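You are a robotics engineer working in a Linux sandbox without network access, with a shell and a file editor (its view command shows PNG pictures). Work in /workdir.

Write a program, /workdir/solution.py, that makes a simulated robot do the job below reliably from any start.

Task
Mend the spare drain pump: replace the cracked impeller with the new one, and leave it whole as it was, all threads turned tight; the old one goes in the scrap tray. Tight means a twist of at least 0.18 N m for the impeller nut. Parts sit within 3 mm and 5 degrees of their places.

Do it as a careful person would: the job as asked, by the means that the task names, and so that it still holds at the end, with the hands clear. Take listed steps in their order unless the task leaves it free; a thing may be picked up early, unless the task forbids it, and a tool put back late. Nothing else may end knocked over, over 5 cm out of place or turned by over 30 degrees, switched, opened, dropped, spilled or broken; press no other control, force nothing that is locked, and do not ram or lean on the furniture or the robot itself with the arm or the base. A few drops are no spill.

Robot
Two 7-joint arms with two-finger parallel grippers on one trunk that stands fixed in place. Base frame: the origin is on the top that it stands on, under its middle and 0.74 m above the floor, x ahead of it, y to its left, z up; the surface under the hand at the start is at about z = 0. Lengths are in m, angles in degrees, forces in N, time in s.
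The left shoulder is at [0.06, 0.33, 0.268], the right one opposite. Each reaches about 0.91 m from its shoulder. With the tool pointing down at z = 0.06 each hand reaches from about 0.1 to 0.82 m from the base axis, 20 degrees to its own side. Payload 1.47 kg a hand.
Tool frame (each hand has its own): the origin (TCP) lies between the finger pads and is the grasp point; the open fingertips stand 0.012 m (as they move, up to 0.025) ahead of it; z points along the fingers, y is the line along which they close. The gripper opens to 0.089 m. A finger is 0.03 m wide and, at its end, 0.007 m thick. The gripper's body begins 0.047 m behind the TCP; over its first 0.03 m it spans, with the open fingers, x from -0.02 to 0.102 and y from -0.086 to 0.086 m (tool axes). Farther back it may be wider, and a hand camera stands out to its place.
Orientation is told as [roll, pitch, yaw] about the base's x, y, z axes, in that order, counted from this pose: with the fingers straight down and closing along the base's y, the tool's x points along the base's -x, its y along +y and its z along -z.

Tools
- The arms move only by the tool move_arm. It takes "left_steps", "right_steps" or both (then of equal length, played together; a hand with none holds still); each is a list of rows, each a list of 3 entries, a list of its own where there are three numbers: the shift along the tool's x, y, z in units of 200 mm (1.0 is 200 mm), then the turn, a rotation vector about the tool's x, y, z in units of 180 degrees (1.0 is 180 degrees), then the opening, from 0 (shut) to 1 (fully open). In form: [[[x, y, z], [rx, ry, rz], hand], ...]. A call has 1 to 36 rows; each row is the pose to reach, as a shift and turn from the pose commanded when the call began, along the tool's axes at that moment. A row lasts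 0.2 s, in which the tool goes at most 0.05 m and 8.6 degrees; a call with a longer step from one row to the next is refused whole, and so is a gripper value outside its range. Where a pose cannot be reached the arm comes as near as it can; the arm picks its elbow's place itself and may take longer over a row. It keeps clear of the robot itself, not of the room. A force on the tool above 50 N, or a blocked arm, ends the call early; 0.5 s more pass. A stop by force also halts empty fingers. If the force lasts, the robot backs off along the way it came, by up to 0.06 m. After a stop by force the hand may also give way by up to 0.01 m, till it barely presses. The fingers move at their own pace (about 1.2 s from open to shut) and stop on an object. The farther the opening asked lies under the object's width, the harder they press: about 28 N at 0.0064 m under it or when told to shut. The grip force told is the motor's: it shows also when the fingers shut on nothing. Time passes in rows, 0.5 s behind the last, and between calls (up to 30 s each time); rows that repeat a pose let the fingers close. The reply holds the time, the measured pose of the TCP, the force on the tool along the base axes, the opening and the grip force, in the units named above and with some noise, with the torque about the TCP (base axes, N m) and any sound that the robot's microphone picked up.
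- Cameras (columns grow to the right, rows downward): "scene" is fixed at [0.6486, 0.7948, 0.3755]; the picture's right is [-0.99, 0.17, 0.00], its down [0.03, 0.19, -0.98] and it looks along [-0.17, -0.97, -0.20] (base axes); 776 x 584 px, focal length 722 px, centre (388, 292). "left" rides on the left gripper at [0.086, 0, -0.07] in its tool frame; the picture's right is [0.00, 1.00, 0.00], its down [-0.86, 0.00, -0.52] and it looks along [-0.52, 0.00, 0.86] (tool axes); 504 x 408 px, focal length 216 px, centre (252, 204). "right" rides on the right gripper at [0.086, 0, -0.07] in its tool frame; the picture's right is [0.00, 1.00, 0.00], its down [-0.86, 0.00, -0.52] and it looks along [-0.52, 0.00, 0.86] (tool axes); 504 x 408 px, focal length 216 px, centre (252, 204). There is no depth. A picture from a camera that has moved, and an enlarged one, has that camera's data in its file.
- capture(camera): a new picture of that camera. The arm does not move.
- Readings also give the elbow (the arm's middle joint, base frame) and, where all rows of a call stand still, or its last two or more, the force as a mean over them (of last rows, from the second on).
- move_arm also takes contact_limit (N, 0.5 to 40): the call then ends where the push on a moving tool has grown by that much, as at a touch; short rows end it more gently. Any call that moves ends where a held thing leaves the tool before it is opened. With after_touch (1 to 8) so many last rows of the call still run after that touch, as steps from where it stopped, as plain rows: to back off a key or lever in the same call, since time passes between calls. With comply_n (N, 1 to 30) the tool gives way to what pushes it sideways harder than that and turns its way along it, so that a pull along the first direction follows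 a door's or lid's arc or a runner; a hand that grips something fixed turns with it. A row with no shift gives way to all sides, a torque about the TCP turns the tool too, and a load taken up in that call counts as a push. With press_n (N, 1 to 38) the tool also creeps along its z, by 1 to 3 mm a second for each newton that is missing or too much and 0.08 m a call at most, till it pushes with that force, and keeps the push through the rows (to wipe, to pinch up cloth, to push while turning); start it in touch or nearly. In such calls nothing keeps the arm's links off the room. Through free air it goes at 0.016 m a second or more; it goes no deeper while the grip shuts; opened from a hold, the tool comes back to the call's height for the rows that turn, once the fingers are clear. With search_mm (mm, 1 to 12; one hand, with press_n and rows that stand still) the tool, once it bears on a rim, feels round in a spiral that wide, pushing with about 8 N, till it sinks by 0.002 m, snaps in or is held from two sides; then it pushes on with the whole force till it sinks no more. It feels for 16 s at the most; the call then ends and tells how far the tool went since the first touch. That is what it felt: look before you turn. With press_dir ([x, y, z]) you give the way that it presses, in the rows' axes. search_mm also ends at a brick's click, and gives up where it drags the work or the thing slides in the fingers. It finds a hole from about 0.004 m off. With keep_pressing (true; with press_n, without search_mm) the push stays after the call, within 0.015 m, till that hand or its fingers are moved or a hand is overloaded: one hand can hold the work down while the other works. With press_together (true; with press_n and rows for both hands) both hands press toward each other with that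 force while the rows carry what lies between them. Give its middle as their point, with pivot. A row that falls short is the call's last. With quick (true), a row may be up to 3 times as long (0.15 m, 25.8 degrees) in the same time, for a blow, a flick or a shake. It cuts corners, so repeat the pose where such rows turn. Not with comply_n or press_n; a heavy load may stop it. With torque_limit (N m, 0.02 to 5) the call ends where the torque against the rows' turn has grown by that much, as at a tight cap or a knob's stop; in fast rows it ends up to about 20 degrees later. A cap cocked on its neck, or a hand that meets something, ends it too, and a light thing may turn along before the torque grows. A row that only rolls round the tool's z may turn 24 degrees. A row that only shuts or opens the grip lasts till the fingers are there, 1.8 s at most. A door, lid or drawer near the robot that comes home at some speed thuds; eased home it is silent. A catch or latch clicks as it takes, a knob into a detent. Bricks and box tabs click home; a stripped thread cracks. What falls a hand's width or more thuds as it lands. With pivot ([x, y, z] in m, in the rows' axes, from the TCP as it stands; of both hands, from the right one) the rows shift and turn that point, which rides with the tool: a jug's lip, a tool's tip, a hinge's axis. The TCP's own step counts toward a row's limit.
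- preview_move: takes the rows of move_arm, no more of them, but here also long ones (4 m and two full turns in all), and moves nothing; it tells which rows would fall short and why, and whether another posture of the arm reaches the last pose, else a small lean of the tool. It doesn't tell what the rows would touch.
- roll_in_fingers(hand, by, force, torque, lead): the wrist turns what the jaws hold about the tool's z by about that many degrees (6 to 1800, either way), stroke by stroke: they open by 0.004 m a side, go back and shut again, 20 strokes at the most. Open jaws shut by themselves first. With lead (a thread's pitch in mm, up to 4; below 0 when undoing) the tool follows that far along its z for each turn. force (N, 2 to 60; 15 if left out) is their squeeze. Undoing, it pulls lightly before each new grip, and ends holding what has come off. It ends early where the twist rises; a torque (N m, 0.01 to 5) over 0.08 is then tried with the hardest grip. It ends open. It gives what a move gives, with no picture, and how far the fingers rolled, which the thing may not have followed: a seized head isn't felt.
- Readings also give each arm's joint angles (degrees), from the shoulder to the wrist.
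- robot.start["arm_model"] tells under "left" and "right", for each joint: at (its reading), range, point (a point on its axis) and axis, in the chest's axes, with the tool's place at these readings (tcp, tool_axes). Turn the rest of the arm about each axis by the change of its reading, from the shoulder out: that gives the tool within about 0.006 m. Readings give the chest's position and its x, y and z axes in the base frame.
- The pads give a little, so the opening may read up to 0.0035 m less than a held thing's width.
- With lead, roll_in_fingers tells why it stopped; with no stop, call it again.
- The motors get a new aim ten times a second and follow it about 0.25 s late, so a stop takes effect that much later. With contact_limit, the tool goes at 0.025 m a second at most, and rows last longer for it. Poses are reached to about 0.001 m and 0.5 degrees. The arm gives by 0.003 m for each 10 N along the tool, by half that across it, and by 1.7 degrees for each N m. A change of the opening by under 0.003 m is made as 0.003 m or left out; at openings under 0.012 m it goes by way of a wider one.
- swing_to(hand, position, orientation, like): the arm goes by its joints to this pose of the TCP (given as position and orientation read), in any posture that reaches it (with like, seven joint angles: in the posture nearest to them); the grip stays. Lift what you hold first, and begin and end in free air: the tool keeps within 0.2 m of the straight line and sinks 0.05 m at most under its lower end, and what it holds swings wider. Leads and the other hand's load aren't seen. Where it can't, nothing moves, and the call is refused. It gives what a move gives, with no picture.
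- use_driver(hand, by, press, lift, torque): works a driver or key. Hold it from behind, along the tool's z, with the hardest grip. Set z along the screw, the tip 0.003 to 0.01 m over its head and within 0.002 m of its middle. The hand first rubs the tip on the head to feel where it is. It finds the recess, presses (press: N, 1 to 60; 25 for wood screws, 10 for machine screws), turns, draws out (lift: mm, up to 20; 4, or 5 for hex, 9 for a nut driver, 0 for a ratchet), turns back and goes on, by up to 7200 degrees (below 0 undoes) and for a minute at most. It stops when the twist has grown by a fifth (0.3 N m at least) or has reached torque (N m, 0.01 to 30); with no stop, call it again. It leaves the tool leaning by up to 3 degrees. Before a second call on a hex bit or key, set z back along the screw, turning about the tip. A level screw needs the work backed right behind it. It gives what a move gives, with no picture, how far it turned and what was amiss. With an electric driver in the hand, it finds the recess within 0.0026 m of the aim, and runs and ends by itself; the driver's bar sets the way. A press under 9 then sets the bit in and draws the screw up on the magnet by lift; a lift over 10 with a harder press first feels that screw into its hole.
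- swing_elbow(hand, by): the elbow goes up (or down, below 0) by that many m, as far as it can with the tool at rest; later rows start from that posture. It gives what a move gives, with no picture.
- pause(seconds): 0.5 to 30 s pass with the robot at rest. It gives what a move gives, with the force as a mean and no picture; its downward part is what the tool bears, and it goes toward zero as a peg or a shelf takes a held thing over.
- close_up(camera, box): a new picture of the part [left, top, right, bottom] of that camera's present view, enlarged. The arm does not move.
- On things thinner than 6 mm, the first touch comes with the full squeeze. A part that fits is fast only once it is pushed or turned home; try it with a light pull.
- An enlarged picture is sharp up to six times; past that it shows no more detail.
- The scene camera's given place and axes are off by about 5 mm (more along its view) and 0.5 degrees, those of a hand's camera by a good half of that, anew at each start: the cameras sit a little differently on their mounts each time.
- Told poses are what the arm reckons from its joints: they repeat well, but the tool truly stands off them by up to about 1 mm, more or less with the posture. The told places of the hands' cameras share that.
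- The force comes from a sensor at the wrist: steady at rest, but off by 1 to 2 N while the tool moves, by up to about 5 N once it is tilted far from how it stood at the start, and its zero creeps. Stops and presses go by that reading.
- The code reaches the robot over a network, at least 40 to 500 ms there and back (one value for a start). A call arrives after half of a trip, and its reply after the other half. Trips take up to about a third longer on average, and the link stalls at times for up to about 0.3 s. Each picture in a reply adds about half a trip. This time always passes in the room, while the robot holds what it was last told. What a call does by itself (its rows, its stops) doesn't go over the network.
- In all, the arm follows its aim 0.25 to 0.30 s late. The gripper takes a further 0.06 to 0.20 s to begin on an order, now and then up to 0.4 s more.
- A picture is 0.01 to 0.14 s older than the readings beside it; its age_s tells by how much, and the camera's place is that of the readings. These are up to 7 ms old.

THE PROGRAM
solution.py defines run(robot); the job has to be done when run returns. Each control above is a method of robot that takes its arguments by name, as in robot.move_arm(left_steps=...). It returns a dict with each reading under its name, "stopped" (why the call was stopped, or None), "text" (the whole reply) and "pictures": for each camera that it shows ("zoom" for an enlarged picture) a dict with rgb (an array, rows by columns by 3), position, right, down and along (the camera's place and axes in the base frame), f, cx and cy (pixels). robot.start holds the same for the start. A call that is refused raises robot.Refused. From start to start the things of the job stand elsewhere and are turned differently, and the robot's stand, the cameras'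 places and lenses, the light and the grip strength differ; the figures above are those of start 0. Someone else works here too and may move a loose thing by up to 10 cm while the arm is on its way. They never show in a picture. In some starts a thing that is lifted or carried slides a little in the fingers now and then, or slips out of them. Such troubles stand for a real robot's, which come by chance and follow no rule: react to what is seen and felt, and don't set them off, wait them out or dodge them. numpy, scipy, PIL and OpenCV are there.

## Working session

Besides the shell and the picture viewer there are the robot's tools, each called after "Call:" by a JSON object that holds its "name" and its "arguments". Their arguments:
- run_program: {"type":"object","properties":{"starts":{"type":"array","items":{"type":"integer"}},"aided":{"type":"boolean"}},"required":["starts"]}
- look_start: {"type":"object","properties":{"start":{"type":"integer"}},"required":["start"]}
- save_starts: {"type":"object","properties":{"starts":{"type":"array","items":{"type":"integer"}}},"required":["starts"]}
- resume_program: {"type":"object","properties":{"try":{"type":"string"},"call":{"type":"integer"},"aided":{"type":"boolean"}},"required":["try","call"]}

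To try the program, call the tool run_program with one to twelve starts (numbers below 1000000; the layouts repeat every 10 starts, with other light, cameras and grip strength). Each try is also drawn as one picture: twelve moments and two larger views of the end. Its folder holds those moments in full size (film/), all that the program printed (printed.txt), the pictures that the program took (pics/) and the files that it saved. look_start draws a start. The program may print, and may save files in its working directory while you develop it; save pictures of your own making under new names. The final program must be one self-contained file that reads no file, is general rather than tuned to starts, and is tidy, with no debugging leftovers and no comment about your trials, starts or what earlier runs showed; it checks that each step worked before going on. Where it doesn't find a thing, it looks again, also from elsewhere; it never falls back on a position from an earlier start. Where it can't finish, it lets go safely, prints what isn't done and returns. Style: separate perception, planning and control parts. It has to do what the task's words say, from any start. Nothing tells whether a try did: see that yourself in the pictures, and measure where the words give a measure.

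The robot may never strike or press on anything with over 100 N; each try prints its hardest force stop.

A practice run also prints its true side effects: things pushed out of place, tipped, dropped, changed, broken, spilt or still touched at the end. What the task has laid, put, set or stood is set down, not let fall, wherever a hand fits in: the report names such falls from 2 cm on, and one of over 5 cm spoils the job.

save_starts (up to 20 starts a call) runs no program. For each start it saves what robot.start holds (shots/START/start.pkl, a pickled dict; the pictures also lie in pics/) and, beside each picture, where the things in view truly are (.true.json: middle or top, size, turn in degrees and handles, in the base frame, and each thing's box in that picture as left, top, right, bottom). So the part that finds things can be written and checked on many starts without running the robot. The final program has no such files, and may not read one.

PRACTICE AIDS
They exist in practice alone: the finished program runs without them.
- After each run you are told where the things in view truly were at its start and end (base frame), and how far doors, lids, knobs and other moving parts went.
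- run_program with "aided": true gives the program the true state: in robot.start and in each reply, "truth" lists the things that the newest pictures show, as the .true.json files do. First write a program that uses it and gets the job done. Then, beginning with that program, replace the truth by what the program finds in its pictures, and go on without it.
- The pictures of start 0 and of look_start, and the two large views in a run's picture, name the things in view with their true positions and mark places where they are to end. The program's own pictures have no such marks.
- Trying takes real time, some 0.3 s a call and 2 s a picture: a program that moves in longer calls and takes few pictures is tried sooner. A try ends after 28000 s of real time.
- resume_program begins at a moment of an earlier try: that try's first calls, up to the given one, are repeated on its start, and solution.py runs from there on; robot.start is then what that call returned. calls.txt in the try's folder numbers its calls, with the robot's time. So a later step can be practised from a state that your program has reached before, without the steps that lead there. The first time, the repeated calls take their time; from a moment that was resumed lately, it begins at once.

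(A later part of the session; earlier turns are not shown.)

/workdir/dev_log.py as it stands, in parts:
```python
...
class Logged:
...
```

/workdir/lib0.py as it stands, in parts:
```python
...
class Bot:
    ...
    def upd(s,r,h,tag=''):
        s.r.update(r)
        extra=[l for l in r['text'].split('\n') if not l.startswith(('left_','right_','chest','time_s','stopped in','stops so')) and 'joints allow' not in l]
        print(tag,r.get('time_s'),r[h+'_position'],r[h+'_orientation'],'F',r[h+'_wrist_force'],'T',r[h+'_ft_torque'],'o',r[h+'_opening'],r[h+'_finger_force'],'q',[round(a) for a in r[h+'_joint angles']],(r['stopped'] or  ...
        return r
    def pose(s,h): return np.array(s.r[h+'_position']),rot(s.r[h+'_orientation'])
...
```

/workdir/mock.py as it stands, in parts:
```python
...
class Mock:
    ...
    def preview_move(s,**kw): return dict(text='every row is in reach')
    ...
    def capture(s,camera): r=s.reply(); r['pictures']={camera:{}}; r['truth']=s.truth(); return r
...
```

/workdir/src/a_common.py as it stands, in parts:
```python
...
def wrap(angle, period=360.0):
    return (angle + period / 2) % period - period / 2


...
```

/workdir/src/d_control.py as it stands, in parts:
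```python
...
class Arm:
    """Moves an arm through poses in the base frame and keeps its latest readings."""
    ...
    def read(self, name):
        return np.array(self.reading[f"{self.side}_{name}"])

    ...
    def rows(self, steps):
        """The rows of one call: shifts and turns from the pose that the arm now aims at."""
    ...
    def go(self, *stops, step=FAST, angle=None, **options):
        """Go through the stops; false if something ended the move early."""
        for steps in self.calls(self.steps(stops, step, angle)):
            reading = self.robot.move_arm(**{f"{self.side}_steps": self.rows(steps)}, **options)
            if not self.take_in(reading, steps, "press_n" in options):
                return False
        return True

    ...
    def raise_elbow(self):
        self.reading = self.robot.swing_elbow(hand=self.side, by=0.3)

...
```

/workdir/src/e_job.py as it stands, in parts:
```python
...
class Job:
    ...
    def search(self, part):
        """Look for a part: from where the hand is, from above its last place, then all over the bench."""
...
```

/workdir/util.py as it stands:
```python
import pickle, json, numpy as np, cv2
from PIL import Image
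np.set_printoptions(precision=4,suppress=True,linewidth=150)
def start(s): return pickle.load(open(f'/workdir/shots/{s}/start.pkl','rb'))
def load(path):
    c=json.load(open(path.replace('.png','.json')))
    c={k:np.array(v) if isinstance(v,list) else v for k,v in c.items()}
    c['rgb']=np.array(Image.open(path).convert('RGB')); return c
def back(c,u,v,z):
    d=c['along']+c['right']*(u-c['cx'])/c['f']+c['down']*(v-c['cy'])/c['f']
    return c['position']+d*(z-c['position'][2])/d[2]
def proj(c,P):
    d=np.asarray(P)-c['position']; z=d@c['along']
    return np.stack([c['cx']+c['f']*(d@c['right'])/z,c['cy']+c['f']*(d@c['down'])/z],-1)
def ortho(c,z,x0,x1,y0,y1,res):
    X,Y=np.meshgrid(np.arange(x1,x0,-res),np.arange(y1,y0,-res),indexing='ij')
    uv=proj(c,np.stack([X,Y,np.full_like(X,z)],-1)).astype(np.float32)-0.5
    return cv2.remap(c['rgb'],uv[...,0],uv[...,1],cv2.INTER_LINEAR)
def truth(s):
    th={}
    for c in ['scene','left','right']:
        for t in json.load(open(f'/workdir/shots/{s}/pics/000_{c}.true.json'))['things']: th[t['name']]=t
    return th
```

```bash
cd /workdir; cut -c1-190 runs/017_start0/printed.txt | head -62; python3 - <<'EOF'
import pickle
for v in pickle.load(open('runs/017_start0/views.pkl','rb')):
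    print(v['n'],[ (t['centre'],t['yaw']) for t in v['truth'] if 'leaflet' in t['name']])
EOF
```

```text
=== survey call 0 t 0
  1 1.8 l go_together<survey<_attempt 4 p 0.2395 0.2004 0.4202 o 0.1 0.0 -0.1 F 0.0 0.0 0.0 Tz -0.01 w 0.0887 q 56 -46 -10 121 -7 104 -133 ez 0.51 | 
  1 1.8 r go_together<survey<_attempt 4 p 0.2398 -0.2002 0.4197 o 0.0 0.0 0.0 F -0.2 0.1 0.0 Tz 0.0 w 0.0887 q 63 -47 -13 121 -10 105 -128 ez 0.51 | 
  4 6.2 l go_together<survey<_attempt 12 p 0.2402 0.2001 0.4195 o -0.1 -0.2 89.9 F 0.0 -0.1 0.0 Tz -0.01 w 0.0887 q 26 -45 5 122 3 103 -60 ez 0.51 | 
  4 6.2 r go_together<survey<_attempt 12 p 0.2398 -0.1997 0.4204 o -0.2 -0.1 -89.9 F -0.1 0.1 -0.1 Tz 0.0 w 0.0887 q 32 -45 2 121 1 104 -56 ez 0.51 | 
  7 9.4 l go_together<survey<_attempt 5 p 0.2403 0.1996 0.4204 o 0.1 -0.1 -179.9 F 0.0 -0.2 0.1 Tz -0.01 w 0.0887 q -5 -50 19 121 15 107 12 ez 0.49 | 
  7 9.4 r go_together<survey<_attempt 5 p 0.2402 -0.1995 0.4197 o 0.0 0.1 179.9 F -0.1 -0.2 0.2 Tz 0.0 w 0.0887 q 2 -48 16 121 12 106 16 ez 0.5 | 
 10 12.4 l go_together<survey<_attempt 5 p 0.2403 0.1998 0.4199 o 0.3 -0.2 -89.5 F 0.0 -0.1 0.2 Tz -0.01 w 0.0887 q -38 -61 27 119 27 117 80 ez 0.45 | 
 10 12.4 r go_together<survey<_attempt 5 p 0.2405 -0.1996 0.4201 o -0.3 -0.1 89.8 F -0.3 -0.5 0.1 Tz 0.01 w 0.0887 q -30 -58 26 119 24 114 85 ez 0.46 | 
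      truth strainer [0.42, -0.13, 0.168] 90.0 tilt 0 [0.144, 0.192]
      truth new impeller [0.531, 0.046, 0.012] -113.0 tilt 0 [0.0, 0.024]
      tray {'name': 'scrap tray inside', 'top': [0.374, 0.104, 0.004], 'size': [0.144, 0.124], 'yaw': 99.0}
      bench [ 0.42 -0.13  0.    0.  ] [0.374 0.104 0.    9.   ] [0.177 0.009 0.    0.   ]
 13 19.1 l park<survey<_attempt 19 p 0.6319 0.3266 0.4389 o 0.1 0.0 89.9 F 0.2 0.5 -0.1 Tz -0.02 w 0.0887 q 4 41 -16 21 12 119 -92 ez 0.45 |  left hand out of reach, approached as far as the
 14 20.4 l raise_elbow<park<survey 0 by=0.3 p 0.6319 0.3268 0.4393 o 0.1 0.0 89.9 F 0.0 -0.1 0.0 Tz -0.01 w 0.0887 q 4 39 -16 24 11 117 -93 ez 0.46 |  left hand out of reach, approached as f
 15 22.4 l park<survey<_attempt 15 p 0.6076 0.4977 0.4388 o 0.0 0.0 106.8 F -0.1 -0.4 0.2 Tz 0.0 w 0.0887 q -14 40 -12 22 8 118 -92 ez 0.46 |  left hand out of reach, approached as far as th
 16 23.7 l raise_elbow<park<survey 0 by=0.3 p 0.6076 0.4979 0.4387 o -0.1 -0.1 106.8 F 0.1 -0.1 0.0 Tz -0.01 w 0.0887 q -14 40 -12 22 8 118 -92 ez 0.46 |  left hand out of reach, approached 
=== sight_strainer call 16 t 23.7
 17 26.8 r travel<sight_pump<sight_strainer 11 p 0.4198 -0.1301 0.2715 o -0.2 0.2 74.3 F -0.5 -0.2 0.0 Tz 0.01 w 0.0887 q -52 -38 64 121 34 80 106 ez 0.51 | 
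 19 29.5 r travel<sight_pump<sight_strainer 6 p 0.42 -0.1304 0.3115 o -0.1 -0.1 164.1 F -0.3 0.1 -0.2 Tz 0.0 w 0.0887 q -32 -23 51 116 18 79 29 ez 0.55 | 
 21 32.4 r travel<sight_pump<sight_strainer 7 p 0.4197 -0.1296 0.2717 o -0.2 0.0 -105.8 F -0.2 0.1 -0.3 Tz 0.01 w 0.0887 q -15 -16 40 123 11 71 -55 ez 0.56 | 
 23 35.1 r travel<sight_pump<sight_strainer 6 p 0.4196 -0.13 0.3127 o 0.1 0.0 -16.1 F -0.3 0.0 0.0 Tz 0.01 w 0.0887 q -3 -15 28 117 7 77 -141 ez 0.56 | 
      truth strainer [0.42, -0.13, 0.168] 90.0 tilt 0 [0.144, 0.192]
=== strainer_off call 24 t 35.1
 26 39.0 r travel<approach<grip 10 p 0.4205 -0.13 0.2625 o -0.1 -0.3 -149.9 F -0.5 0.0 0.2 Tz 0.0 w 0.0887 q -23 -18 46 124 14 70 -13 ez 0.56 | 
      truth strainer [0.42, -0.13, 0.168] 90.0 tilt 0 [0.144, 0.192]
 28 41.9 r grip<take_out<strainer_off 3 p 0.42 -0.1299 0.2256 o 0.0 -0.1 -149.9 F -0.4 -0.2 0.1 Tz 0.0 w 0.0619 q -22 -16 48 128 13 63 -12 ez 0.56 | 
 29 44.0 r grip<take_out<strainer_off 6 contact=5 p 0.4202 -0.1303 0.2022 o 0.0 0.0 -150.0 F -0.3 0.1 0.1 Tz 0.0 w 0.0619 q -22 -14 49 131 12 59 -11 ez 0.56 | 
 30 46.0 r grip<take_out<strainer_off 1 p 0.42 -0.1303 0.2018 o 0.0 -0.1 -150.0 F -0.2 -0.7 0.3 Tz 0.0 w 0.0388 q -22 -14 49 131 12 59 -11 ez 0.56 | 
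 31 47.7 r lift<take_out<strainer_off 4 p 0.4198 -0.1293 0.2183 o 0.0 -0.1 -149.9 F -0.3 0.2 -1.4 Tz 0.0 w 0.0388 q -22 -16 48 129 13 62 -12 ez 0.56 |  heard: pop
 32 48.8 r lift<take_out<strainer_off 1 p 0.42 -0.1305 0.2423 o 0.0 0.2 -150.0 F -0.3 -0.2 -1.3 Tz 0.01 w 0.0388 q -22 -17 46 127 14 66 -12 ez 0.56 | 
 34 54.0 r travel<set_down<set_aside 10 p 0.4141 -0.3417 0.1184 o 0.1 0.2 178.0 F -0.2 -0.1 -1.1 Tz 0.01 w 0.0381 q -37 -15 35 150 12 43 -9 ez 0.56 | 
      truth strainer [0.415, -0.341, 0.077] 55.0 tilt 0 [0.053, 0.102]
      hold [ 0.0006 -0.0008  0.0654] 147.0 change [ 0.0006 -0.0008  0.0073] -3.0
 36 55.6 r set_down<set_aside<strainer_off 1 p 0.415 -0.3417 0.0839 o 0.1 0.2 178.1 F -0.6 -0.1 -1.1 Tz 0.0 w 0.0381 q -38 -8 37 151 9 35 -6 ez 0.56 | 
 37 58.0 r lower<set_down<set_aside 8 contact=4 p 0.4135 -0.3415 0.0643 o 0.1 0.3 178.1 F -1.0 0.3 0.5 Tz 0.01 w 0.0381 q -38 -5 37 153 6 31 -4 ez 0.56 | stopped in row 7 (right hand): the f
 38 60.1 r release<set_down<set_aside 3 p 0.4147 -0.3415 0.1247 o 0.0 -0.1 178.1 F -0.3 0.1 -0.2 Tz 0.0 w 0.0619 q -36 -15 34 149 12 45 -9 ez 0.56 | 
=== sight_plate call 38 t 60.1
 39 65.7 r travel<sight_pump<sight_plate 19 p 0.4207 -0.1303 0.2452 o 0.3 0.0 74.1 F -0.3 -0.4 0.0 Tz 0.0 w 0.0887 q -52 -38 66 124 35 76 106 ez 0.51 | 
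 41 68.4 r travel<sight_pump<sight_plate 6 p 0.4209 -0.1309 0.2846 o 0.1 -0.3 164.3 F -0.4 0.1 -0.2 Tz 0.01 w 0.0887 q -32 -22 52 120 18 75 29 ez 0.55 | 
 43 71.3 r travel<sight_pump<sight_plate 7 p 0.4202 -0.1302 0.2446 o -0.2 0.2 -105.7 F -0.3 0.0 -0.5 Tz 0.0 w 0.0887 q -16 -16 41 126 11 66 -55 ez 0.56 | 
 45 73.9 r travel<sight_pump<sight_plate 6 p 0.42 -0.1298 0.284 o 0.1 -0.1 -16.0 F -0.3 0.1 -0.2 Tz 0.01 w 0.0887 q -4 -15 29 121 8 72 -142 ez 0.56 | 
      truth inlet plate [0.424, -0.13, 0.155] 90.0 tilt 0 [0.142, 0.167]
=== plate_off call 46 t 73.9
 48 78.1 r travel<approach<grip 11 p 0.4198 -0.13 0.2345 o 0.0 -0.2 179.9 F -0.3 -0.1 0.1 Tz 0.0 w 0.0887 q -29 -19 53 127 17 66 15 ez 0.56 | 
      truth inlet plate [0.424, -0.13, 0.155] 90.0 tilt 0 [0.142, 0.167]
 50 81.0 r grip<take_out<plate_off 3 p 0.4191 -0.1297 0.1987 o 0.1 0.3 179.9 F -0.2 0.0 -0.4 Tz 0.0 w 0.066 q -30 -17 55 132 16 59 16 ez 0.56 | 
 51 83.1 r grip<take_out<plate_off 6 contact=5 p 0.4195 -0.1306 0.1751 o 0.0 -0.2 179.9 F -0.3 0.0 -0.2 Tz 0.0 w 0.066 q -30 -14 57 134 14 55 18 ez 0.56 | 
 52 85.4 r grip<take_out<plate_off 1 p 0.4193 -0.1306 0.1749 o 0.0 -0.2 179.9 F -0.2 0.1 -0.2 Tz 0.0 w 0.0439 q -30 -14 57 134 14 55 18 ez 0.56 | 
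 53 87.3 r lift<take_out<plate_off 5 p 0.4197 -0.1301 0.1906 o 0.0 -0.1 179.9 F -0.2 0.1 -0.8 Tz 0.0 w 0.0439 q -30 -15 56 132 15 58 17 ez 0.56 | 
 54 88.5 r lift<take_out<plate_off 1 p 0.4197 -0.1301 0.2154 o -0.1 0.1 179.9 F -0.4 -0.1 -1.0 Tz 0.0 w 0.0439 q -28 -18 53 130 16 62 16 ez 0.56 | 
 56 96.4 r travel<set_down<set_aside 13 p 0.5341 0.1852 0.0932 o 0.1 0.2 -132.6 F -0.3 0.0 -0.9 Tz 0.0 w 0.0439 q 46 57 4 52 -4 70 1 ez 0.38 | 
      truth inlet plate [0.538, 0.189, 0.073] 137.0 tilt 0 [0.06, 0.086]
      hold [0.0008 0.0002 0.0327] 179.6 change [0.0008 0.0002 0.0006] -0.4
 58 98.9 r set_down<set_aside<plate_off 1 p 0.5347 0.1838 0.0517 o 0.1 0.2 -132.6 F -0.3 0.1 -0.9 Tz 0.0 w 0.0439 q 45 60 4 55 -4 65 2 ez 0.37 | 
 59 101.4 r lower<set_down<set_aside 8 contact=4 p 0.5346 0.1848 0.0328 o 0.0 0.3 -132.6 F -0.2 -0.2 0.1 Tz -0.02 w 0.0439 q 45 61 4 55 -4 63 2 ez 0.36 | stopped in row 8 (right hand): the f
 60 104.1 r release<set_down<set_aside 3 p 0.5333 0.1837 0.0902 o -0.1 -0.5 -132.6 F -0.6 -0.1 -0.2 Tz 0.01 w 0.066 q 45 58 4 52 -4 71 1 ez 0.38 | 
=== nut_off call 60 t 104.1
 61 preview right hand would fall short: row 1 (row 1: the arm is stretched; short by 0.034 m and 0.0 degrees; another posture of the arm reaches the last pose)
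Trouble: no pose for it is in reach.
 62 preview right hand would fall short: row 1 (row 1: the arm is stretched; short by 0.034 m and 0.0 degrees; another posture of the arm reaches the last pose)
Trouble: no pose for it is in reach.
2 [([0.177, 0.009, 0.133], 90.0)]
3 [([0.177, 0.009, 0.133], 90.0)]
5 [([0.177, 0.009, 0.133], 90.0)]
6 [([0.177, 0.009, 0.133], 90.0)]
8 [([0.177, 0.009, 0.133], 90.0)]
9 [([0.177, 0.009, 0.133], 90.0)]
11 [([0.19, 0.012, 0.133], 87.0)]
12 [([0.19, 0.012, 0.133], 87.0)]
18 [([0.19, 0.012, 0.133], 87.0)]
20 [([0.19, 0.012, 0.133], 87.0)]
22 [([0.19, 0.012, 0.133], 87.0)]
24 [([0.19, 0.012, 0.133], 87.0)]
27 [([0.19, 0.012, 0.133], 87.0)]
35 [([0.19, 0.012, 0.133], 87.0)]
40 [([0.19, 0.012, 0.133], 87.0)]
42 [([0.19, 0.012, 0.133], 87.0)]
44 [([0.19, 0.012, 0.133], 87.0)]
46 [([0.19, 0.012, 0.133], 87.0)]
49 [([0.19, 0.012, 0.133], 87.0)]
57 [([0.19, 0.012, 0.133], 87.0)]
```

View /workdir/runs/017_start0/film.png

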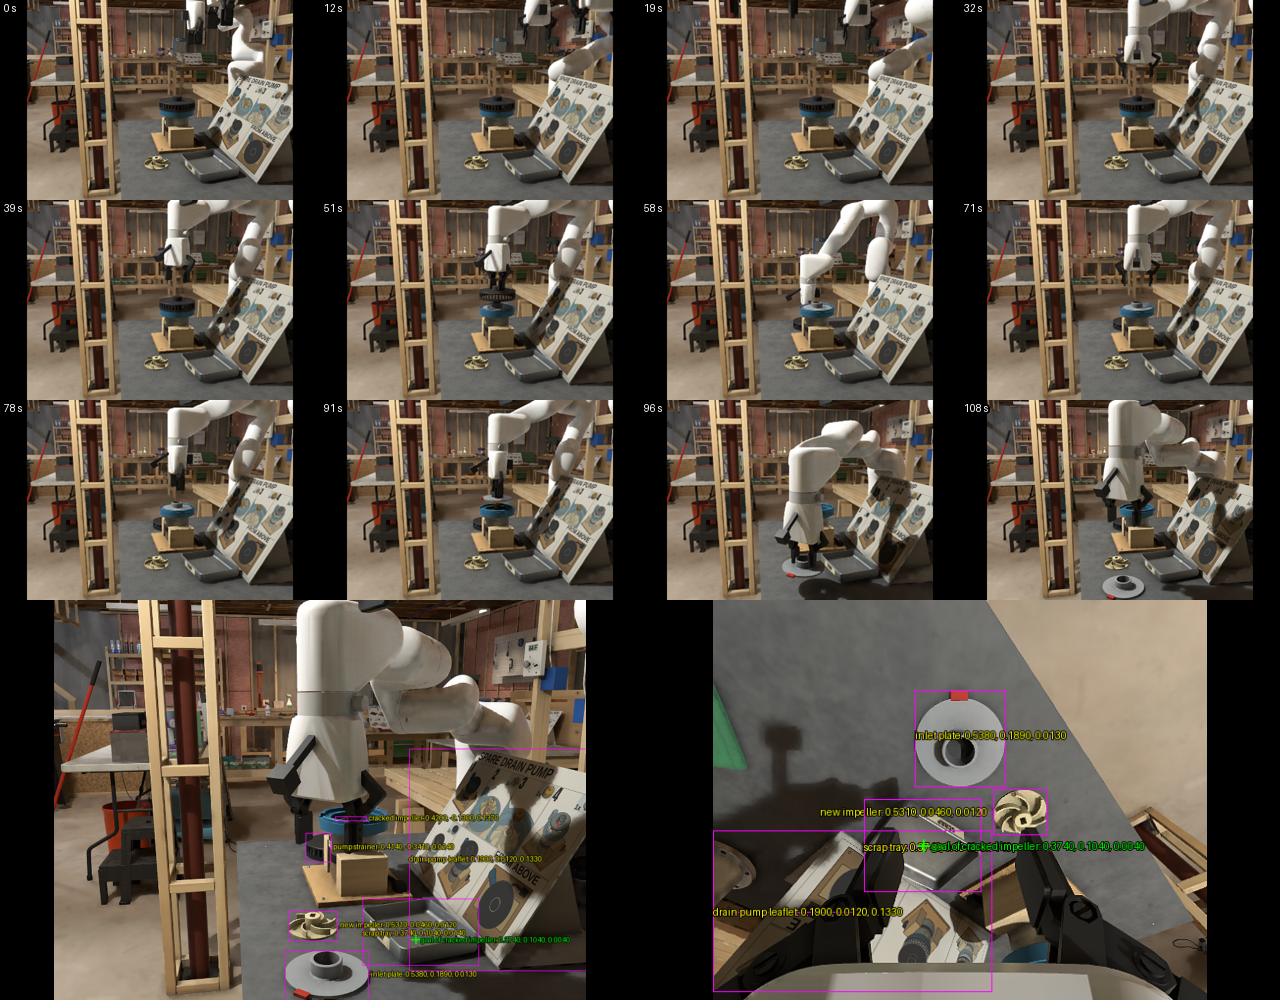

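```bash
cd /workdir; cat > lg.py <<'EOF'
import sys,re
# lg.py run first last [width] : compact log between call numbers
d,a,b=sys.argv[1],int(sys.argv[2]),int(sys.argv[3]); w=int(sys.argv[4]) if len(sys.argv)>4 else 170
n=0
for l in open(f'/workdir/runs/{d}/printed.txt'):
    m=re.match(r'\s*(\d+) ',l)
    if m: n=int(m.group(1))
    if a<=n<=b:
        l=l.rstrip().replace('the force on the tool changed by as much as was asked; the commanded pose now l','TOUCH').replace('the torque grew by the amount asked','TORQUE').replace(' (left hand)','').replace(' (right hand)','').replace('stopped in row','stop')
        l=re.sub(r'<\S+','',l,count=1).replace('hand would fall short','short').replace('the arm would meet','meets').replace('no clear posture reaches the last pose from here','none')
        print(l[:w])
EOF
python3 lg.py 017_start5 13 16; python3 lg.py 017_start5 60 130 | grep -v preview | awk 'NR<8 || NR>20'; python3 lg.py 017_start5 110 135 | grep preview | head -12
```

```text
 13 12.2 r park 19 p 0.6324 -0.3266 0.4392 o 0.2 -0.2 -89.9 F -0.3 -0.2 0.5 Tz 0.0 w 0.0887 q 4 43 -16 18 12 120 -92 ez 0.45 |  right hand out of reach, approached as far
 14 13.4 r raise_elbow 0 by=0.3 p 0.6323 -0.3268 0.4392 o 0.0 -0.2 -90.0 F 0.0 0.0 -0.1 Tz 0.0 w 0.0887 q 5 39 -16 24 11 117 -93 ez 0.46 |  right hand out of reach, appro
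 15 15.1 r park 15 p 0.6072 -0.4983 0.4384 o 0.0 0.3 -107.1 F 0.3 0.1 -0.2 Tz 0.0 w 0.0887 q -14 39 -13 24 9 117 -92 ez 0.46 |  right hand out of reach, approached as far
 16 16.1 r raise_elbow 0 by=0.3 p 0.6072 -0.4981 0.4384 o 0.0 0.2 -107.1 F 0.1 0.2 0.0 Tz 0.0 w 0.0887 q -14 39 -13 24 9 117 -92 ez 0.46 |  right hand out of reach, appro
=== sight_strainer call 16 t 16.1
 60 92.3 l set_down 1 p 0.5057 0.3147 0.0519 o 0.0 -0.1 -122.0 F -0.4 -0.1 -0.9 Tz 0.0 w 0.044 q -38 17 39 133 -18 35 73 ez 0.54 |
 61 94.3 l lower 7 contact=4 p 0.5053 0.3156 0.0325 o 0.0 -0.1 -122.0 F -0.5 -0.2 1.2 Tz 0.03 w 0.044 q -35 20 36 133 -21 32 75 ez 0.53 | stop 7: TOUCHi
 62 95.9 l release 3 p 0.5041 0.3144 0.0924 o 0.0 0.2 -121.9 F 0.1 -0.4 0.0 Tz 0.01 w 0.066 q -39 10 42 133 -10 40 68 ez 0.55 |
=== nut_off call 62 t 95.9
 64 104.5 l travel 36 p 0.1743 0.106 0.3174 o -0.1 -0.2 15.4 F 0.2 0.0 0.1 Tz 0.01 w 0.0887 q 34 -49 18 139 14 88 -118 ez 0.5 |
 65 106.6 l travel 7 p 0.13 0.0793 0.2366 o 0.0 0.3 -14.6 F 0.2 0.1 0.3 Tz 0.01 w 0.0887 q 46 -48 23 151 17 75 -138 ez 0.5 |
      truth impeller nut [0.13, 0.08, 0.157] -90.0 tilt 0 [0.149, 0.164]
 80 157.1 l undo_nut 12 p 0.1301 0.0801 0.1813 o 0.1 0.2 -134.2 F -0.2 -1.6 -9.0 Tz 0.01 w 0.0251 q -2 -86 55 154 56 101 66 ez 0.32 |
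 81 162.1 l regrip 14 p 0.13 0.0796 0.1816 o 0.3 0.0 -14.3 F -0.4 -1.2 0.1 Tz -0.02 w 0.0251 q 43 -47 29 158 22 66 -140 ez 0.5 |
 82 165.2 l undo_nut 12 p 0.1299 0.0799 0.1822 o 0.3 -0.2 -134.6 F 0.5 -2.7 -4.7 Tz -0.01 w 0.0251 q -2 -87 54 154 56 102 65 ez 0.31 |
 83 170.2 l regrip 14 p 0.13 0.08 0.1824 o -0.1 -0.1 -14.2 F -2.5 0.0 0.8 Tz -0.02 w 0.0251 q 43 -47 29 159 23 66 -140 ez 0.5 |
 84 173.3 l undo_nut 12 p 0.1302 0.0799 0.183 o 0.2 -0.1 -134.3 F 0.1 -1.5 -6.1 Tz -0.02 w 0.0251 q -3 -87 54 153 56 103 65 ez 0.31 |
 85 178.4 l regrip 14 p 0.1305 0.0798 0.183 o -0.2 0.1 -14.1 F -0.8 -2.2 0.0 Tz -0.02 w 0.0251 q 42 -48 30 159 24 67 -141 ez 0.5 |
 86 181.4 l undo_nut 12 p 0.1298 0.0798 0.184 o 0.1 -0.1 -134.3 F -0.3 -3.6 -5.1 Tz -0.01 w 0.0251 q -4 -88 54 153 57 103 64 ez 0.31 |
 87 186.7 l regrip 14 p 0.1299 0.08 0.1835 o 0.0 0.0 -14.2 F 0.5 0.3 -0.2 Tz -0.01 w 0.0251 q 41 -48 30 158 24 67 -141 ez 0.5 |
 88 189.7 l undo_nut 12 p 0.1295 0.08 0.1859 o 0.3 0.4 -134.3 F 0.3 -0.8 -0.3 Tz 0.01 w 0.0251 q -4 -89 54 153 56 104 64 ez 0.31 |
 89 191.4 l undo_nut 5 contact=5 p 0.1294 0.08 0.193 o 0.3 -0.1 -134.5 F 0.4 0.0 -0.6 Tz 0.02 w 0.0251 q -4 -88 53 152 56 104 64 ez 0.31 |
 90 192.8 l lift 4 p 0.1307 0.0802 0.2085 o -0.2 -0.2 -134.4 F 0.3 -0.1 -0.5 Tz 0.01 w 0.0251 q -6 -86 50 150 53 105 64 ez 0.32 |
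 91 193.7 l lift 1 p 0.1304 0.0799 0.2331 o -0.1 0.2 -134.5 F 0.0 0.2 -0.8 Tz 0.01 w 0.0251 q -7 -84 47 146 50 107 64 ez 0.33 |
 93 200.9 l travel 20 p 0.2799 0.015 0.0877 o -0.2 0.2 124.9 F 0.4 0.3 -0.5 Tz 0.01 w 0.0251 q -32 -34 87 142 46 50 -34 ez 0.51 |
      truth impeller nut [0.28, 0.014, 0.066] 50.0 tilt 3 [0.058, 0.074]
      hold [0.0008 0.0006 0.0292] -164.9 change [0.0008 0.0006 0.0011] 0.7
 95 201.9 l set_down 1 p 0.2798 0.0165 0.0468 o 0.3 -0.1 125.0 F 0.0 0.3 -0.5 Tz 0.02 w 0.0251 q -42 -32 100 143 50 43 -37 ez 0.51 |
 96 203.8 l lower 7 contact=4 p 0.28 0.0155 0.0296 o -0.2 -0.2 125.0 F 0.3 -0.4 0.4 Tz 0.01 w 0.0251 q -46 -33 106 143 53 41 -38 ez 0.51 | stop 6: TOUCHi
 97 205.4 l release 3 p 0.2798 0.0173 0.0893 o 0.2 0.3 125.0 F 0.2 0.1 -0.2 Tz 0.01 w 0.0484 q -30 -31 86 143 44 48 -33 ez 0.52 |
=== scrap_impeller call 97 t 205.4
 99 209.8 l travel 15 p 0.1302 0.0806 0.2258 o -0.1 0.1 59.9 F 0.2 0.0 -0.1 Tz 0.01 w 0.0883 q 24 -58 38 152 32 82 -79 ez 0.46 |
      truth cracked impeller [0.13, 0.08, 0.137] -90.0 tilt 0 [0.125, 0.149]
101 211.7 l grip 3 p 0.1305 0.0804 0.1895 o 0.1 0.0 60.0 F 0.3 0.0 0.0 Tz 0.02 w 0.0484 q 24 -58 43 156 36 76 -79 ez 0.46 |
102 213.6 l grip 6 contact=5 p 0.1307 0.0802 0.1659 o 0.0 0.0 60.0 F 0.1 0.0 0.1 Tz 0.02 w 0.0484 q 25 -56 45 159 38 72 -80 ez 0.46 |
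103 215.0 l grip 1 p 0.1308 0.0803 0.1659 o 0.0 0.0 60.0 F 0.4 -0.1 0.2 Tz 0.01 w 0.0273 q 25 -56 45 159 38 72 -80 ez 0.46 |
104 216.5 l lift 4 p 0.1302 0.08 0.182 o 0.0 0.1 60.0 F 0.4 0.1 -0.4 Tz 0.01 w 0.0273 q 24 -58 44 157 37 75 -80 ez 0.46 |
105 217.3 l lift 1 p 0.1294 0.0803 0.2065 o -0.1 0.1 60.0 F 0.0 -0.1 -0.2 Tz 0.01 w 0.0273 q 24 -58 41 154 34 79 -79 ez 0.46 |
      truth cracked impeller [0.129, 0.08, 0.178] -90.0 tilt 0 [0.165, 0.19]
      hold [0.0004 0.0003 0.0405] -240.0 change [ 0.0004  0.0003 -0.0004] -0.0
107 220.7 l travel 13 p 0.191 -0.1512 0.2438 o 0.0 0.1 135.3 F 0.2 0.2 -0.3 Tz 0.01 w 0.0273 q -33 -44 85 105 45 82 -2 ez 0.48 |
      tray {'name': 'scrap tray inside', 'top': [0.191, -0.151, 0.004], 'size': [0.144, 0.124], 'yaw': -102.0}
110 223.0 l travel 7 p 0.1906 -0.1502 0.1044 o -0.1 0.0 135.3 F 0.2 0.2 -0.3 Tz 0.01 w 0.0273 q -39 -43 105 117 49 61 -3 ez 0.47 |
      truth cracked impeller [0.191, -0.151, 0.076] -10.0 tilt 0 [0.064, 0.088]
      hold [0.0008 0.0004 0.0404] -235.3 change [ 0.0005  0.0001 -0.0001] 4.7
112 223.9 l set_down 1 p 0.191 -0.1497 0.0622 o -0.1 0.0 135.3 F 0.4 0.1 -0.1 Tz 0.02 w 0.0273 q -44 -43 113 118 51 55 -4 ez 0.47 |
113 226.0 l lower 8 contact=4 p 0.1901 -0.1507 0.0449 o 0.0 0.0 135.3 F 0.1 0.0 0.2 Tz 0.02 w 0.0273 q -47 -43 117 118 51 52 -4 ez 0.47 | stop 7: TOUCHi
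114 227.6 l release 3 p 0.1903 -0.1496 0.1048 o 0.0 0.1 135.2 F 0.2 -0.2 0.0 Tz 0.01 w 0.048 q -41 -38 108 118 44 57 0 ez 0.49 |
=== fit_impeller call 114 t 227.6
118 232.4 l travel 13 p 0.0003 -0.1691 0.1012 o 0.1 -0.3 61.7 F 0.5 0.0 0.1 Tz 0.01 w 0.0887 q -38 -23 132 118 23 49 -38 ez 0.52 |
      truth new impeller [0.0, -0.17, 0.012] 152.0 tilt 0 [0.0, 0.024]
120 235.7 l grip 3 p 0.0007 -0.1688 0.0649 o 0.2 0.1 61.8 F 0.2 0.1 0.2 Tz 0.01 w 0.0477 q -50 -24 146 120 20 42 -36 ez 0.52 |
121 237.8 l grip 7 contact=5 p 0.0004 -0.1696 0.0414 o 0.2 0.1 61.8 F 0.1 0.1 0.1 Tz 0.01 w 0.0477 q -58 -25 154 120 18 38 -34 ez 0.51 |
122 239.2 l grip 1 p 0.0004 -0.1696 0.0416 o 0.2 0.2 61.8 F 0.1 -0.1 0.3 Tz 0.01 w 0.026 q -58 -25 154 120 18 38 -34 ez 0.51 |
123 240.7 l lift 4 p -0.0005 -0.1699 0.0571 o -0.3 0.2 62.3 F -0.1 0.1 -0.4 Tz 0.01 w 0.026 q -56 -23 152 120 17 40 -32 ez 0.52 |
124 241.5 l lift 1 p -0.0001 -0.1698 0.0808 o 0.2 0.0 61.8 F 0.1 0.1 -0.5 Tz 0.01 w 0.026 q -55 -21 150 120 15 43 -32 ez 0.53 |
      truth new impeller [0.0, -0.17, 0.051] 152.0 tilt 0 [0.039, 0.063]
      hold [ 0.0001 -0.0003  0.0418] 0.2 change [ 0.0001 -0.0003  0.0009] 0.2
126 243.1 l travel 21 p -0.0008 -0.1702 0.1989 o -0.2 -0.2 62.3 F 0.2 0.0 -0.5 Tz 0.01 w 0.026 q -48 -10 144 112 6 60 -26 ez 0.55 |  left hand out of reach, approached as
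127 243.9 l travel 1 p -0.0007 -0.1703 0.1985 o -0.2 -0.2 62.3 F 0.3 0.0 -0.6 Tz 0.01 w 0.026 q -49 -10 144 112 6 60 -26 ez 0.55 |  left hand out of reach, approached as 
128 244.9 l raise_elbow 0 by=0.3 p -0.0007 -0.1703 0.1986 o -0.2 -0.1 62.3 F 0.1 0.0 -0.6 Tz 0.01 w 0.026 q -49 -10 144 112 6 60 -26 ez 0.55 |  left hand out of reach, ap
Trouble: the hand did not get through.
129 245.7 l travel 18 p -0.0007 -0.1703 0.1986 o -0.2 -0.1 62.3 F 0.2 0.1 -0.4 Tz 0.01 w 0.026 q -49 -10 144 112 6 60 -26 ez 0.55 |  left hand out of reach, approached as
130 246.6 l travel 1 p -0.0007 -0.1703 0.1986 o -0.2 -0.1 62.3 F 0.2 0.0 -0.4 Tz 0.01 w 0.026 q -49 -10 144 112 6 60 -26 ez 0.55 |  left hand out of reach, approached as 
115 preview left short: row 3, 4, 5 (row 3: meets the other arm; short by 0.119 m and 32.0 degrees; another posture of the arm reaches the last pose)
116 preview left short: row 3, 4, 5 (row 3: meets the other arm; short by 0.077 m and 15.0 degrees; none; it does with the tool turned by [0.0, -15.0, 0.0] degrees about
```

```bash
cd /workdir; cat kin0.py | head -30; python3 - <<'EOF'
import util,numpy as np
s=util.start(5); m=s['arm_model']
print(m.keys())
for h in ('left','right'):
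    print(h, {k:v for k,v in m[h].items() if k!='joints'})
    for j in m[h]['joints']: print(j)
for n in range(20):
    s=util.start(n); print(n, np.round(s['left_position'],2), np.round(s['left_joint angles']), np.round(s['right_position'],2), np.round(s['right_joint angles']), s['chest position'])
EOF
```

```text
import pickle, numpy as np
from scipy.spatial.transform import Rotation as Rot
np.set_printoptions(precision=4,suppress=True,linewidth=150)
d=pickle.load(open('shots/3/start.pkl','rb'))
for h in ('left','right'):
    m=d['arm_model'][h]
    P=np.array(m['point'])+d['chest position'];A=np.array(m['axis']);at=np.array(m['at'])
    T=np.eye(4);Ts=[]
    for i in range(7):
        R=Rot.from_rotvec(A[i]/np.linalg.norm(A[i])*np.radians(0-at[i])).as_matrix()
        print(h,i+1,T[:3,:3]@P[i]+T[:3,3],T[:3,:3]@A[i])
        S=np.eye(4);S[:3,:3]=R;S[:3,3]=P[i]-R@P[i];T=T@S
    print(T[:3,:3]@(np.array(m['tcp'])+d['chest position'])+T[:3,3]); print(T[:3,:3]@np.array(m['tool_axes']).T)
dict_keys(['left', 'right'])
left {'at': [53.83, -27.04, -17.55, 105.41, -7.98, 100.42, -143.34], 'range': [[-175.0, 175.0], [-116.0, 118.0], [-175.0, 175.0], [-3.0, 181.0], [-175.0, 175.0], [-95.0, 178.0], [-175.0, 175.0]], 'point': [[0.06, 0.33, 0.0], [0.06, 0.33, 0.0], [-0.0186, 0.4375, 0.261], [0.0205, 0.4109, 0.2838], [0.2861, 0.2269, 0.4213], [0.2861, 0.2269, 0.4213], [0.347, 0.1814, 0.3243]], 'axis': [[0.0, 0.0, -1.0], [0.8072, 0.5902, 0.0], [0.2683, -0.367, -0.8907], [0.6111, 0.7796, -0.1371], [-0.7892, 0.5868, -0.1811], [0.5968, 0.8024, -0.0006], [0.0001, 0.0007, 1.0]], 'slides': [False, False, False, False, False, False, False], 'tcp': [0.347, 0.1813, 0.1745], 'tool_axes': [[-1.0, -0.0003, 0.0001], [-0.0003, 1.0, -0.0007], [-0.0001, -0.0007, -1.0]]}Traceback (most recent call last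):
  File "<stdin>", line 6, in <module>
KeyError: 'joints'
```

```bash
cd /workdir; python3 kin0.py; python3 - <<'EOF'
import util,numpy as np
for n in range(0,20,1):
    s=util.start(n); print(n, np.round(s['left_position'],2), np.round(s['left_joint angles']), np.round(s['right_position'],2), np.round(s['right_joint angles']))
EOF
```

```text
left 1 [0.06   0.3301 0.2678] [ 0.  0. -1.]
left 2 [0.06   0.3301 0.2678] [0.     1.0001 0.    ]
left 3 [0.06   0.3301 0.5608] [ 0.  0. -1.]
left 4 [0.1125 0.3301 0.5609] [ 0.0001  1.     -0.    ]
left 5 [0.0351 0.3301 0.9034] [-0.0001 -0.0001 -1.    ]
left 6 [0.0351 0.3301 0.9034] [ 0.0001  1.     -0.0001]
left 7 [-0.0409  0.3301  1.0004] [-0.0001 -0.0001 -1.    ]
[-0.0409  0.3301  1.1502]
[[-1.     -0.0001  0.0001]
 [ 0.0001 -1.      0.0001]
 [ 0.0001  0.0001  1.    ]]
right 1 [ 0.06   -0.3299  0.2678] [0. 0. 1.]
right 2 [ 0.06   -0.3299  0.2678] [0.0001 1.     0.    ]
right 3 [ 0.06   -0.33    0.5609] [-0.  0.  1.]
right 4 [ 0.1125 -0.3299  0.5609] [0. 1. 0.]
right 5 [ 0.035  -0.3299  0.9033] [-0. -0.  1.]
right 6 [ 0.035  -0.3299  0.9033] [-0.0001  1.     -0.    ]
right 7 [-0.041  -0.3299  1.0003] [-0.  0.  1.]
[-0.041  -0.33    1.1501]
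[[-1.      0.0001 -0.    ]
 [-0.0001 -1.      0.    ]
 [-0.      0.      1.    ]]
0 [0.37 0.13 0.44] [  58.  -18.  -19.   98.   -6.   99. -141.] [ 0.33 -0.21  0.4 ] [  64.  -38.  -25.  118.  -15.   98. -138.]
1 [0.39 0.26 0.44] [  88.  -41.  -42.  103.  -28.  108. -136.] [ 0.38 -0.08  0.46] [  34.   -8.    3.   87.    0.  101. -143.]
2 [0.36 0.14 0.42] [  49.  -21.  -13.  105.   -5.   96. -144.] [ 0.36 -0.14  0.42] [  61.  -23.  -22.  106.   -8.   96. -140.]
3 [0.36 0.15 0.39] [  70.  -28.  -28.  113.  -13.   92. -136.] [ 0.36 -0.14  0.42] [  58.  -23.  -19.  107.   -7.   95. -141.]
4 [ 0.46 -0.    0.37] [  33.   10.    8.   82.   -1.   88. -139.] [ 0.35 -0.3   0.38] [  74.  -53.  -36.  120.  -29.  104. -138.]
5 [0.35 0.18 0.44] [  54.  -27.  -18.  105.   -8.  100. -143.] [ 0.37 -0.13  0.43] [  59.  -20.  -20.  101.   -7.   97. -141.]
6 [0.35 0.18 0.38] [  54.  -31.  -18.  120.   -9.   90. -142.] [ 0.36 -0.15  0.48] [  64.  -19.  -24.   93.   -8.  105. -140.]
7 [0.36 0.16 0.44] [  62.  -24.  -22.  103.   -9.  100. -140.] [ 0.36 -0.16  0.37] [  57.  -27.  -20.  117.   -9.   88. -141.]
8 [0.32 0.05 0.38] [  38.  -18.    8.  109.    2.   88. -135.] [ 0.28 -0.27  0.46] [  65.  -46.  -22.  110.  -17.  113. -137.]
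9 [0.42 0.2  0.37] [  87.  -32.  -48.  111.  -23.   92. -137.] [ 0.37 -0.14  0.47] [  57.  -18.  -19.   93.   -6.  103. -142.]
10 [0.38 0.08 0.44] [  34.   -9.    4.   91.    1.   98. -142.] [ 0.33 -0.21  0.47] [  70.  -33.  -26.  102.  -14.  108. -137.]
11 [0.33 0.21 0.41] [  65.  -37.  -25.  116.  -15.   99. -138.] [ 0.38 -0.11  0.42] [  52.  -16.  -14.  101.   -4.   95. -142.]
12 [0.36 0.16 0.39] [  50.  -25.  -15.  114.   -6.   91. -143.] [ 0.35 -0.17  0.47] [  66.  -24.  -25.   97.  -10.  105. -140.]
13 [0.35 0.18 0.43] [  54.  -27.  -18.  107.   -8.   98. -143.] [ 0.36 -0.16  0.39] [  62.  -28.  -23.  115.  -11.   91. -139.]
14 [ 0.32 -0.03  0.39] [  44.   -6.   10.   98.    1.   89. -127.] [ 0.29 -0.27  0.45] [  64.  -46.  -22.  112.  -17.  111. -137.]
15 [0.36 0.16 0.39] [  50.  -26.  -15.  114.   -6.   91. -143.] [ 0.36 -0.15  0.46] [  65.  -20.  -24.   96.   -8.  102. -140.]
16 [0.35 0.18 0.44] [  55.  -28.  -18.  106.   -8.  101. -143.] [ 0.36 -0.14  0.47] [  64.  -19.  -24.   93.   -8.  104. -140.]
17 [0.38 0.1  0.44] [  50.  -14.  -11.   95.   -3.   98. -142.] [ 0.34 -0.19  0.41] [  64.  -33.  -24.  113.  -13.   97. -138.]
18 [0.46 0.   0.37] [  33.    9.    7.   82.   -1.   89. -140.] [ 0.33 -0.32  0.39] [  74.  -58.  -34.  120.  -30.  109. -137.]
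19 [0.35 0.18 0.46] [  50.  -26.  -15.  102.   -7.  103. -145.] [ 0.37 -0.13  0.42] [  60.  -19.  -20.  102.   -6.   96. -140.]
```

```bash
cd /workdir; cat > kin.py <<'EOF'
import numpy as np, util
from scipy.spatial.transform import Rotation as Rot
from scipy.optimize import least_squares
d=util.start(3); FD=np.diag([-1.,1,-1])
def fk(h,q):
    m=d['arm_model'][h]; P=np.array(m['point'])+d['chest position'];A=np.array(m['axis']);at=np.array(m['at'])
    R=np.eye(3);t=np.zeros(3);pts=[]
    for i in range(7):
        pts.append(R@P[i]+t)
        r=Rot.from_rotvec(A[i]/np.linalg.norm(A[i])*np.radians(q[i]-at[i])).as_matrix()
        t=R@(P[i]-r@P[i])+t; R=R@r
    return R@(np.array(m['tcp'])+d['chest position'])+t, R@np.array(m['tool_axes']).T, np.array(pts)
if __name__=='__main__':
  for tgt in [(0.40,-0.58,0.40),(0.35,-0.62,0.40),(0.42,-0.55,0.42),(0.3,-0.68,0.4)]:
    for j1 in (85,100):
        def res(x):
            p,R,_=fk('right',[j1,*x,-100]); return np.r_[p-tgt,R[:2,2]*0.3]
        r=least_squares(res,[-40,-60,105,-30,100])
        q=[j1,*r.x,-100]; p,R,pts=fk('right',q)
        print(tgt,np.round(q),round(r.cost,6),'elbow',pts[3],Rot.from_matrix(R@FD).as_euler('xyz',degrees=True))
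EOF
python3 kin.py
```

```text
(0.4, -0.58, 0.4) [  85.  -70.  -47.   92.  -62.  129. -100.] 0.0 elbow [ 0.0751 -0.5954  0.4017] [  0.      -0.0002 -65.1195]
(0.4, -0.58, 0.4) [ 100.  -82.  -33.   90.  -76.  146. -100.] 0.0 elbow [ 0.1377 -0.6045  0.3527] [ -0.       0.     -58.1024]
(0.35, -0.62, 0.4) [  85.  -79.  -37.   93.  -69.  140. -100.] 0.0 elbow [ 0.0674 -0.6111  0.3655] [ -0.       0.     -66.9779]
(0.35, -0.62, 0.4) [ 100.  -87.  -24.   91.  -81.  156. -100.] 0.0 elbow [ 0.1313 -0.6124  0.3293] [ -0.       0.     -61.5137]
(0.42, -0.55, 0.42) [  85.  -61.  -51.   88.  -56.  124. -100.] 0.0 elbow [ 0.0798 -0.5731  0.4384] [  0.      -0.     -65.3083]
(0.42, -0.55, 0.42) [ 100.  -74.  -39.   86.  -70.  140. -100.] 0.0 elbow [ 0.1393 -0.5913  0.3862] [ -0.       0.     -56.7571]
(0.3, -0.68, 0.4) [  85.  -84.  -30.   89.  -80.  150. -100.] 0.0 elbow [ 0.0608 -0.6179  0.3432] [ -0.       0.     -76.5646]
(0.3, -0.68, 0.4) [ 100.  -90.  -15.   89.  -95.  165. -100.] 0.0 elbow [ 0.124  -0.6164  0.3175] [ -0.       0.     -75.5166]
```

```bash
cd /workdir; cat > exp.py <<'EOF'


import re
def run(robot):
    robot=Logged(robot)
    L,Rr=Arm(robot,'left'),Arm(robot,'right')
    r=robot.swing_to(hand='right',position=[0.42,-0.55,0.42],orientation=[0,0,-65],like=[85,-61,-51,88,-56,124,-100])
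    q=list(L.read('joint angles')); 
    for k in (1,2):
        r=robot.swing_to(hand='left',position=list(map(float,L.read('position'))),orientation=[0,0,wrap(120*k)],like=[*map(float,q[:6]),float(q[6]+120*k)])
        robot.capture(camera='left')
    robot.start=r; L=Arm(robot,'left'); L.pose[3]%=360
    raw=robot._r
    for yaw in (270,180,90,0):
      for opening in (0.0887,0.048):
        L.go(np.array([0.2,-0.05,0.36,yaw,0]),opening); L.raise_elbow()
        for z in (0.042,0.10,0.2,0.3):
            out=[]
            for x in (0.0,0.06,0.12):
                poses=[np.array([0.13,-0.1,0.33,yaw,0]),np.array([max(x,0.03),-0.13,max(z,0.25),yaw,0]),np.array([x,-0.14,z,yaw,0]),np.array([x,-0.33,z,yaw,0])]
                t=raw.preview_move(left_steps=L.rows([(p,opening) for p in poses]))['text']
                m=re.search(r'\(row (\d): ([^;]*); short by ([\d.]+) m',t)
                out.append(f'{m.group(1)} {m.group(2)[-14:]} y={-0.33+float(m.group(3)):.3f}' if m else t[:40])
            print('P',yaw,opening,z,out)
EOF
cat src/a_common.py src/c_planning.py src/d_control.py src/e_job.py dev_log.py exp.py > solution.py
```

```text
(no output)
```

Call:
{"name": "run_program", "arguments": {"starts": [3]}}

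```text
start 3: the program ran to its end; ended at 45 s after 117 calls; force stops 0; side effects: none; picture: runs/018_start3/film.png
truly, at the start (base frame, m): new impeller middle [0.046, -0.228, 0.012], turned 91.0 degrees; pump strainer middle [0.13, 0.08, 0.168], turned -90.0 degrees; scrap tray inside top [0.201, -0.1, 0.004], turned -89.0 degrees; drain pump leaflet middle [0.438, -0.05, 0.133], turned -101.0 degrees; scrap tray middle [0.201, -0.1, 0.014], turned -89.0 degrees
truly, at the end (base frame, m): new impeller middle [0.046, -0.228, 0.012], turned 91.0 degrees; inlet plate middle [0.126, 0.08, 0.155], turned -90.0 degrees; pump strainer middle [0.13, 0.08, 0.168], turned -90.0 degrees; scrap tray inside top [0.201, -0.1, 0.004], turned -89.0 degrees; scrap tray middle [0.201, -0.1, 0.014], turned -89.0 degrees; drain pump leaflet middle [0.438, -0.05, 0.133], turned -101.0 degrees

P 90 0.0887 0.3 ['4  the other arm y=-0.254', '4  the other arm y=-0.247', '4  the other arm y=-0.248']
 16 33.5 l _run_code<_run_module_as_main 3 p 0.2 -0.0499 0.3598 o -0.1 0.1 89.9 F -0.1 -0.1 0.0 Tz 0.02 w 0.0483 q 88 -15 -15 110 -4 84 -17 ez 0.56 | 
 17 34.5 l raise_elbow<_run_code<_run_module_as_main 0 by=0.3 p 0.2 -0.0499 0.3598 o -0.1 0.1 89.9 F -0.1 0.0 -0.1 Tz 0.02 w 0.0483 q 88 -15 -15 110 -4 84 -17 ez 0.56 |  left hand out of reach, approached as far as the arm can: row 1
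P 90 0.048 0.042 ["4 e robot's body y=-0.168", "4 e robot's body y=-0.156", "4 e robot's body y=-0.174"]
P 90 0.048 0.1 ["4 e robot's body y=-0.180", '4  the other arm y=-0.152', '4  the other arm y=-0.173']
P 90 0.048 0.2 ['4  the other arm y=-0.153', '4  the other arm y=-0.155', '4  the other arm y=-0.162']
P 90 0.048 0.3 ['4  the other arm y=-0.245', '4  the other arm y=-0.245', '4  the other arm y=-0.247']
 18 38.2 l _run_code<_run_module_as_main 6 p 0.2001 -0.0502 0.3604 o 0.0 0.0 0.1 F -0.1 0.0 0.1 Tz 0.01 w 0.0883 q 99 -16 -24 110 -6 85 -104 ez 0.56 | 
 19 39.2 l raise_elbow<_run_code<_run_module_as_main 0 by=0.3 p 0.2001 -0.0502 0.3604 o 0.0 0.0 0.1 F 0.1 -0.1 0.1 Tz 0.01 w 0.0883 q 99 -16 -24 110 -6 85 -104 ez 0.56 |  left hand out of reach, approached as far as the arm can: row 1
P 0 0.0887 0.042 ["4 e robot's body y=-0.189", "4 e robot's body y=-0.179", "4 e robot's body y=-0.195"]
P 0 0.0887 0.1 ["4 e robot's body y=-0.196", "4 e robot's body y=-0.179", "4 e robot's body y=-0.202"]
P 0 0.0887 0.2 ['4  the other arm y=-0.174', '4  the other arm y=-0.176', '4  the other arm y=-0.186']
P 0 0.0887 0.3 ['4  the other arm y=-0.210', '4  the other arm y=-0.211', '4  the other arm y=-0.219']
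 20 42.6 l _run_code<_run_module_as_main 3 p 0.2001 -0.0502 0.3604 o 0.0 0.0 0.1 F -0.1 0.1 0.1 Tz 0.0 w 0.0483 q 99 -16 -24 110 -6 85 -104 ez 0.56 | 
 21 43.5 l raise_elbow<_run_code<_run_module_as_main 0 by=0.3 p 0.2001 -0.0502 0.3604 o 0.0 0.0 0.1 F 0.0 0.1 -0.2 Tz 0.0 w 0.0483 q 99 -16 -24 110 -6 85 -104 ez 0.56 |  left hand out of reach, approached as far as the arm can: row 1
P 0 0.048 0.042 ["4 e robot's body y=-0.195", "4 e robot's body y=-0.190", "4 e robot's body y=-0.201"]
P 0 0.048 0.1 ["4 e robot's body y=-0.210", "4 e robot's body y=-0.192", "4 e robot's body y=-0.214"]
P 0 0.048 0.2 ['4  the other arm y=-0.189', '4  the other arm y=-0.192', '4  the other arm y=-0.204']
P 0 0.048 0.3 ['4  the other arm y=-0.225', '4  the other arm y=-0.226', '4  the other arm y=-0.236']
```

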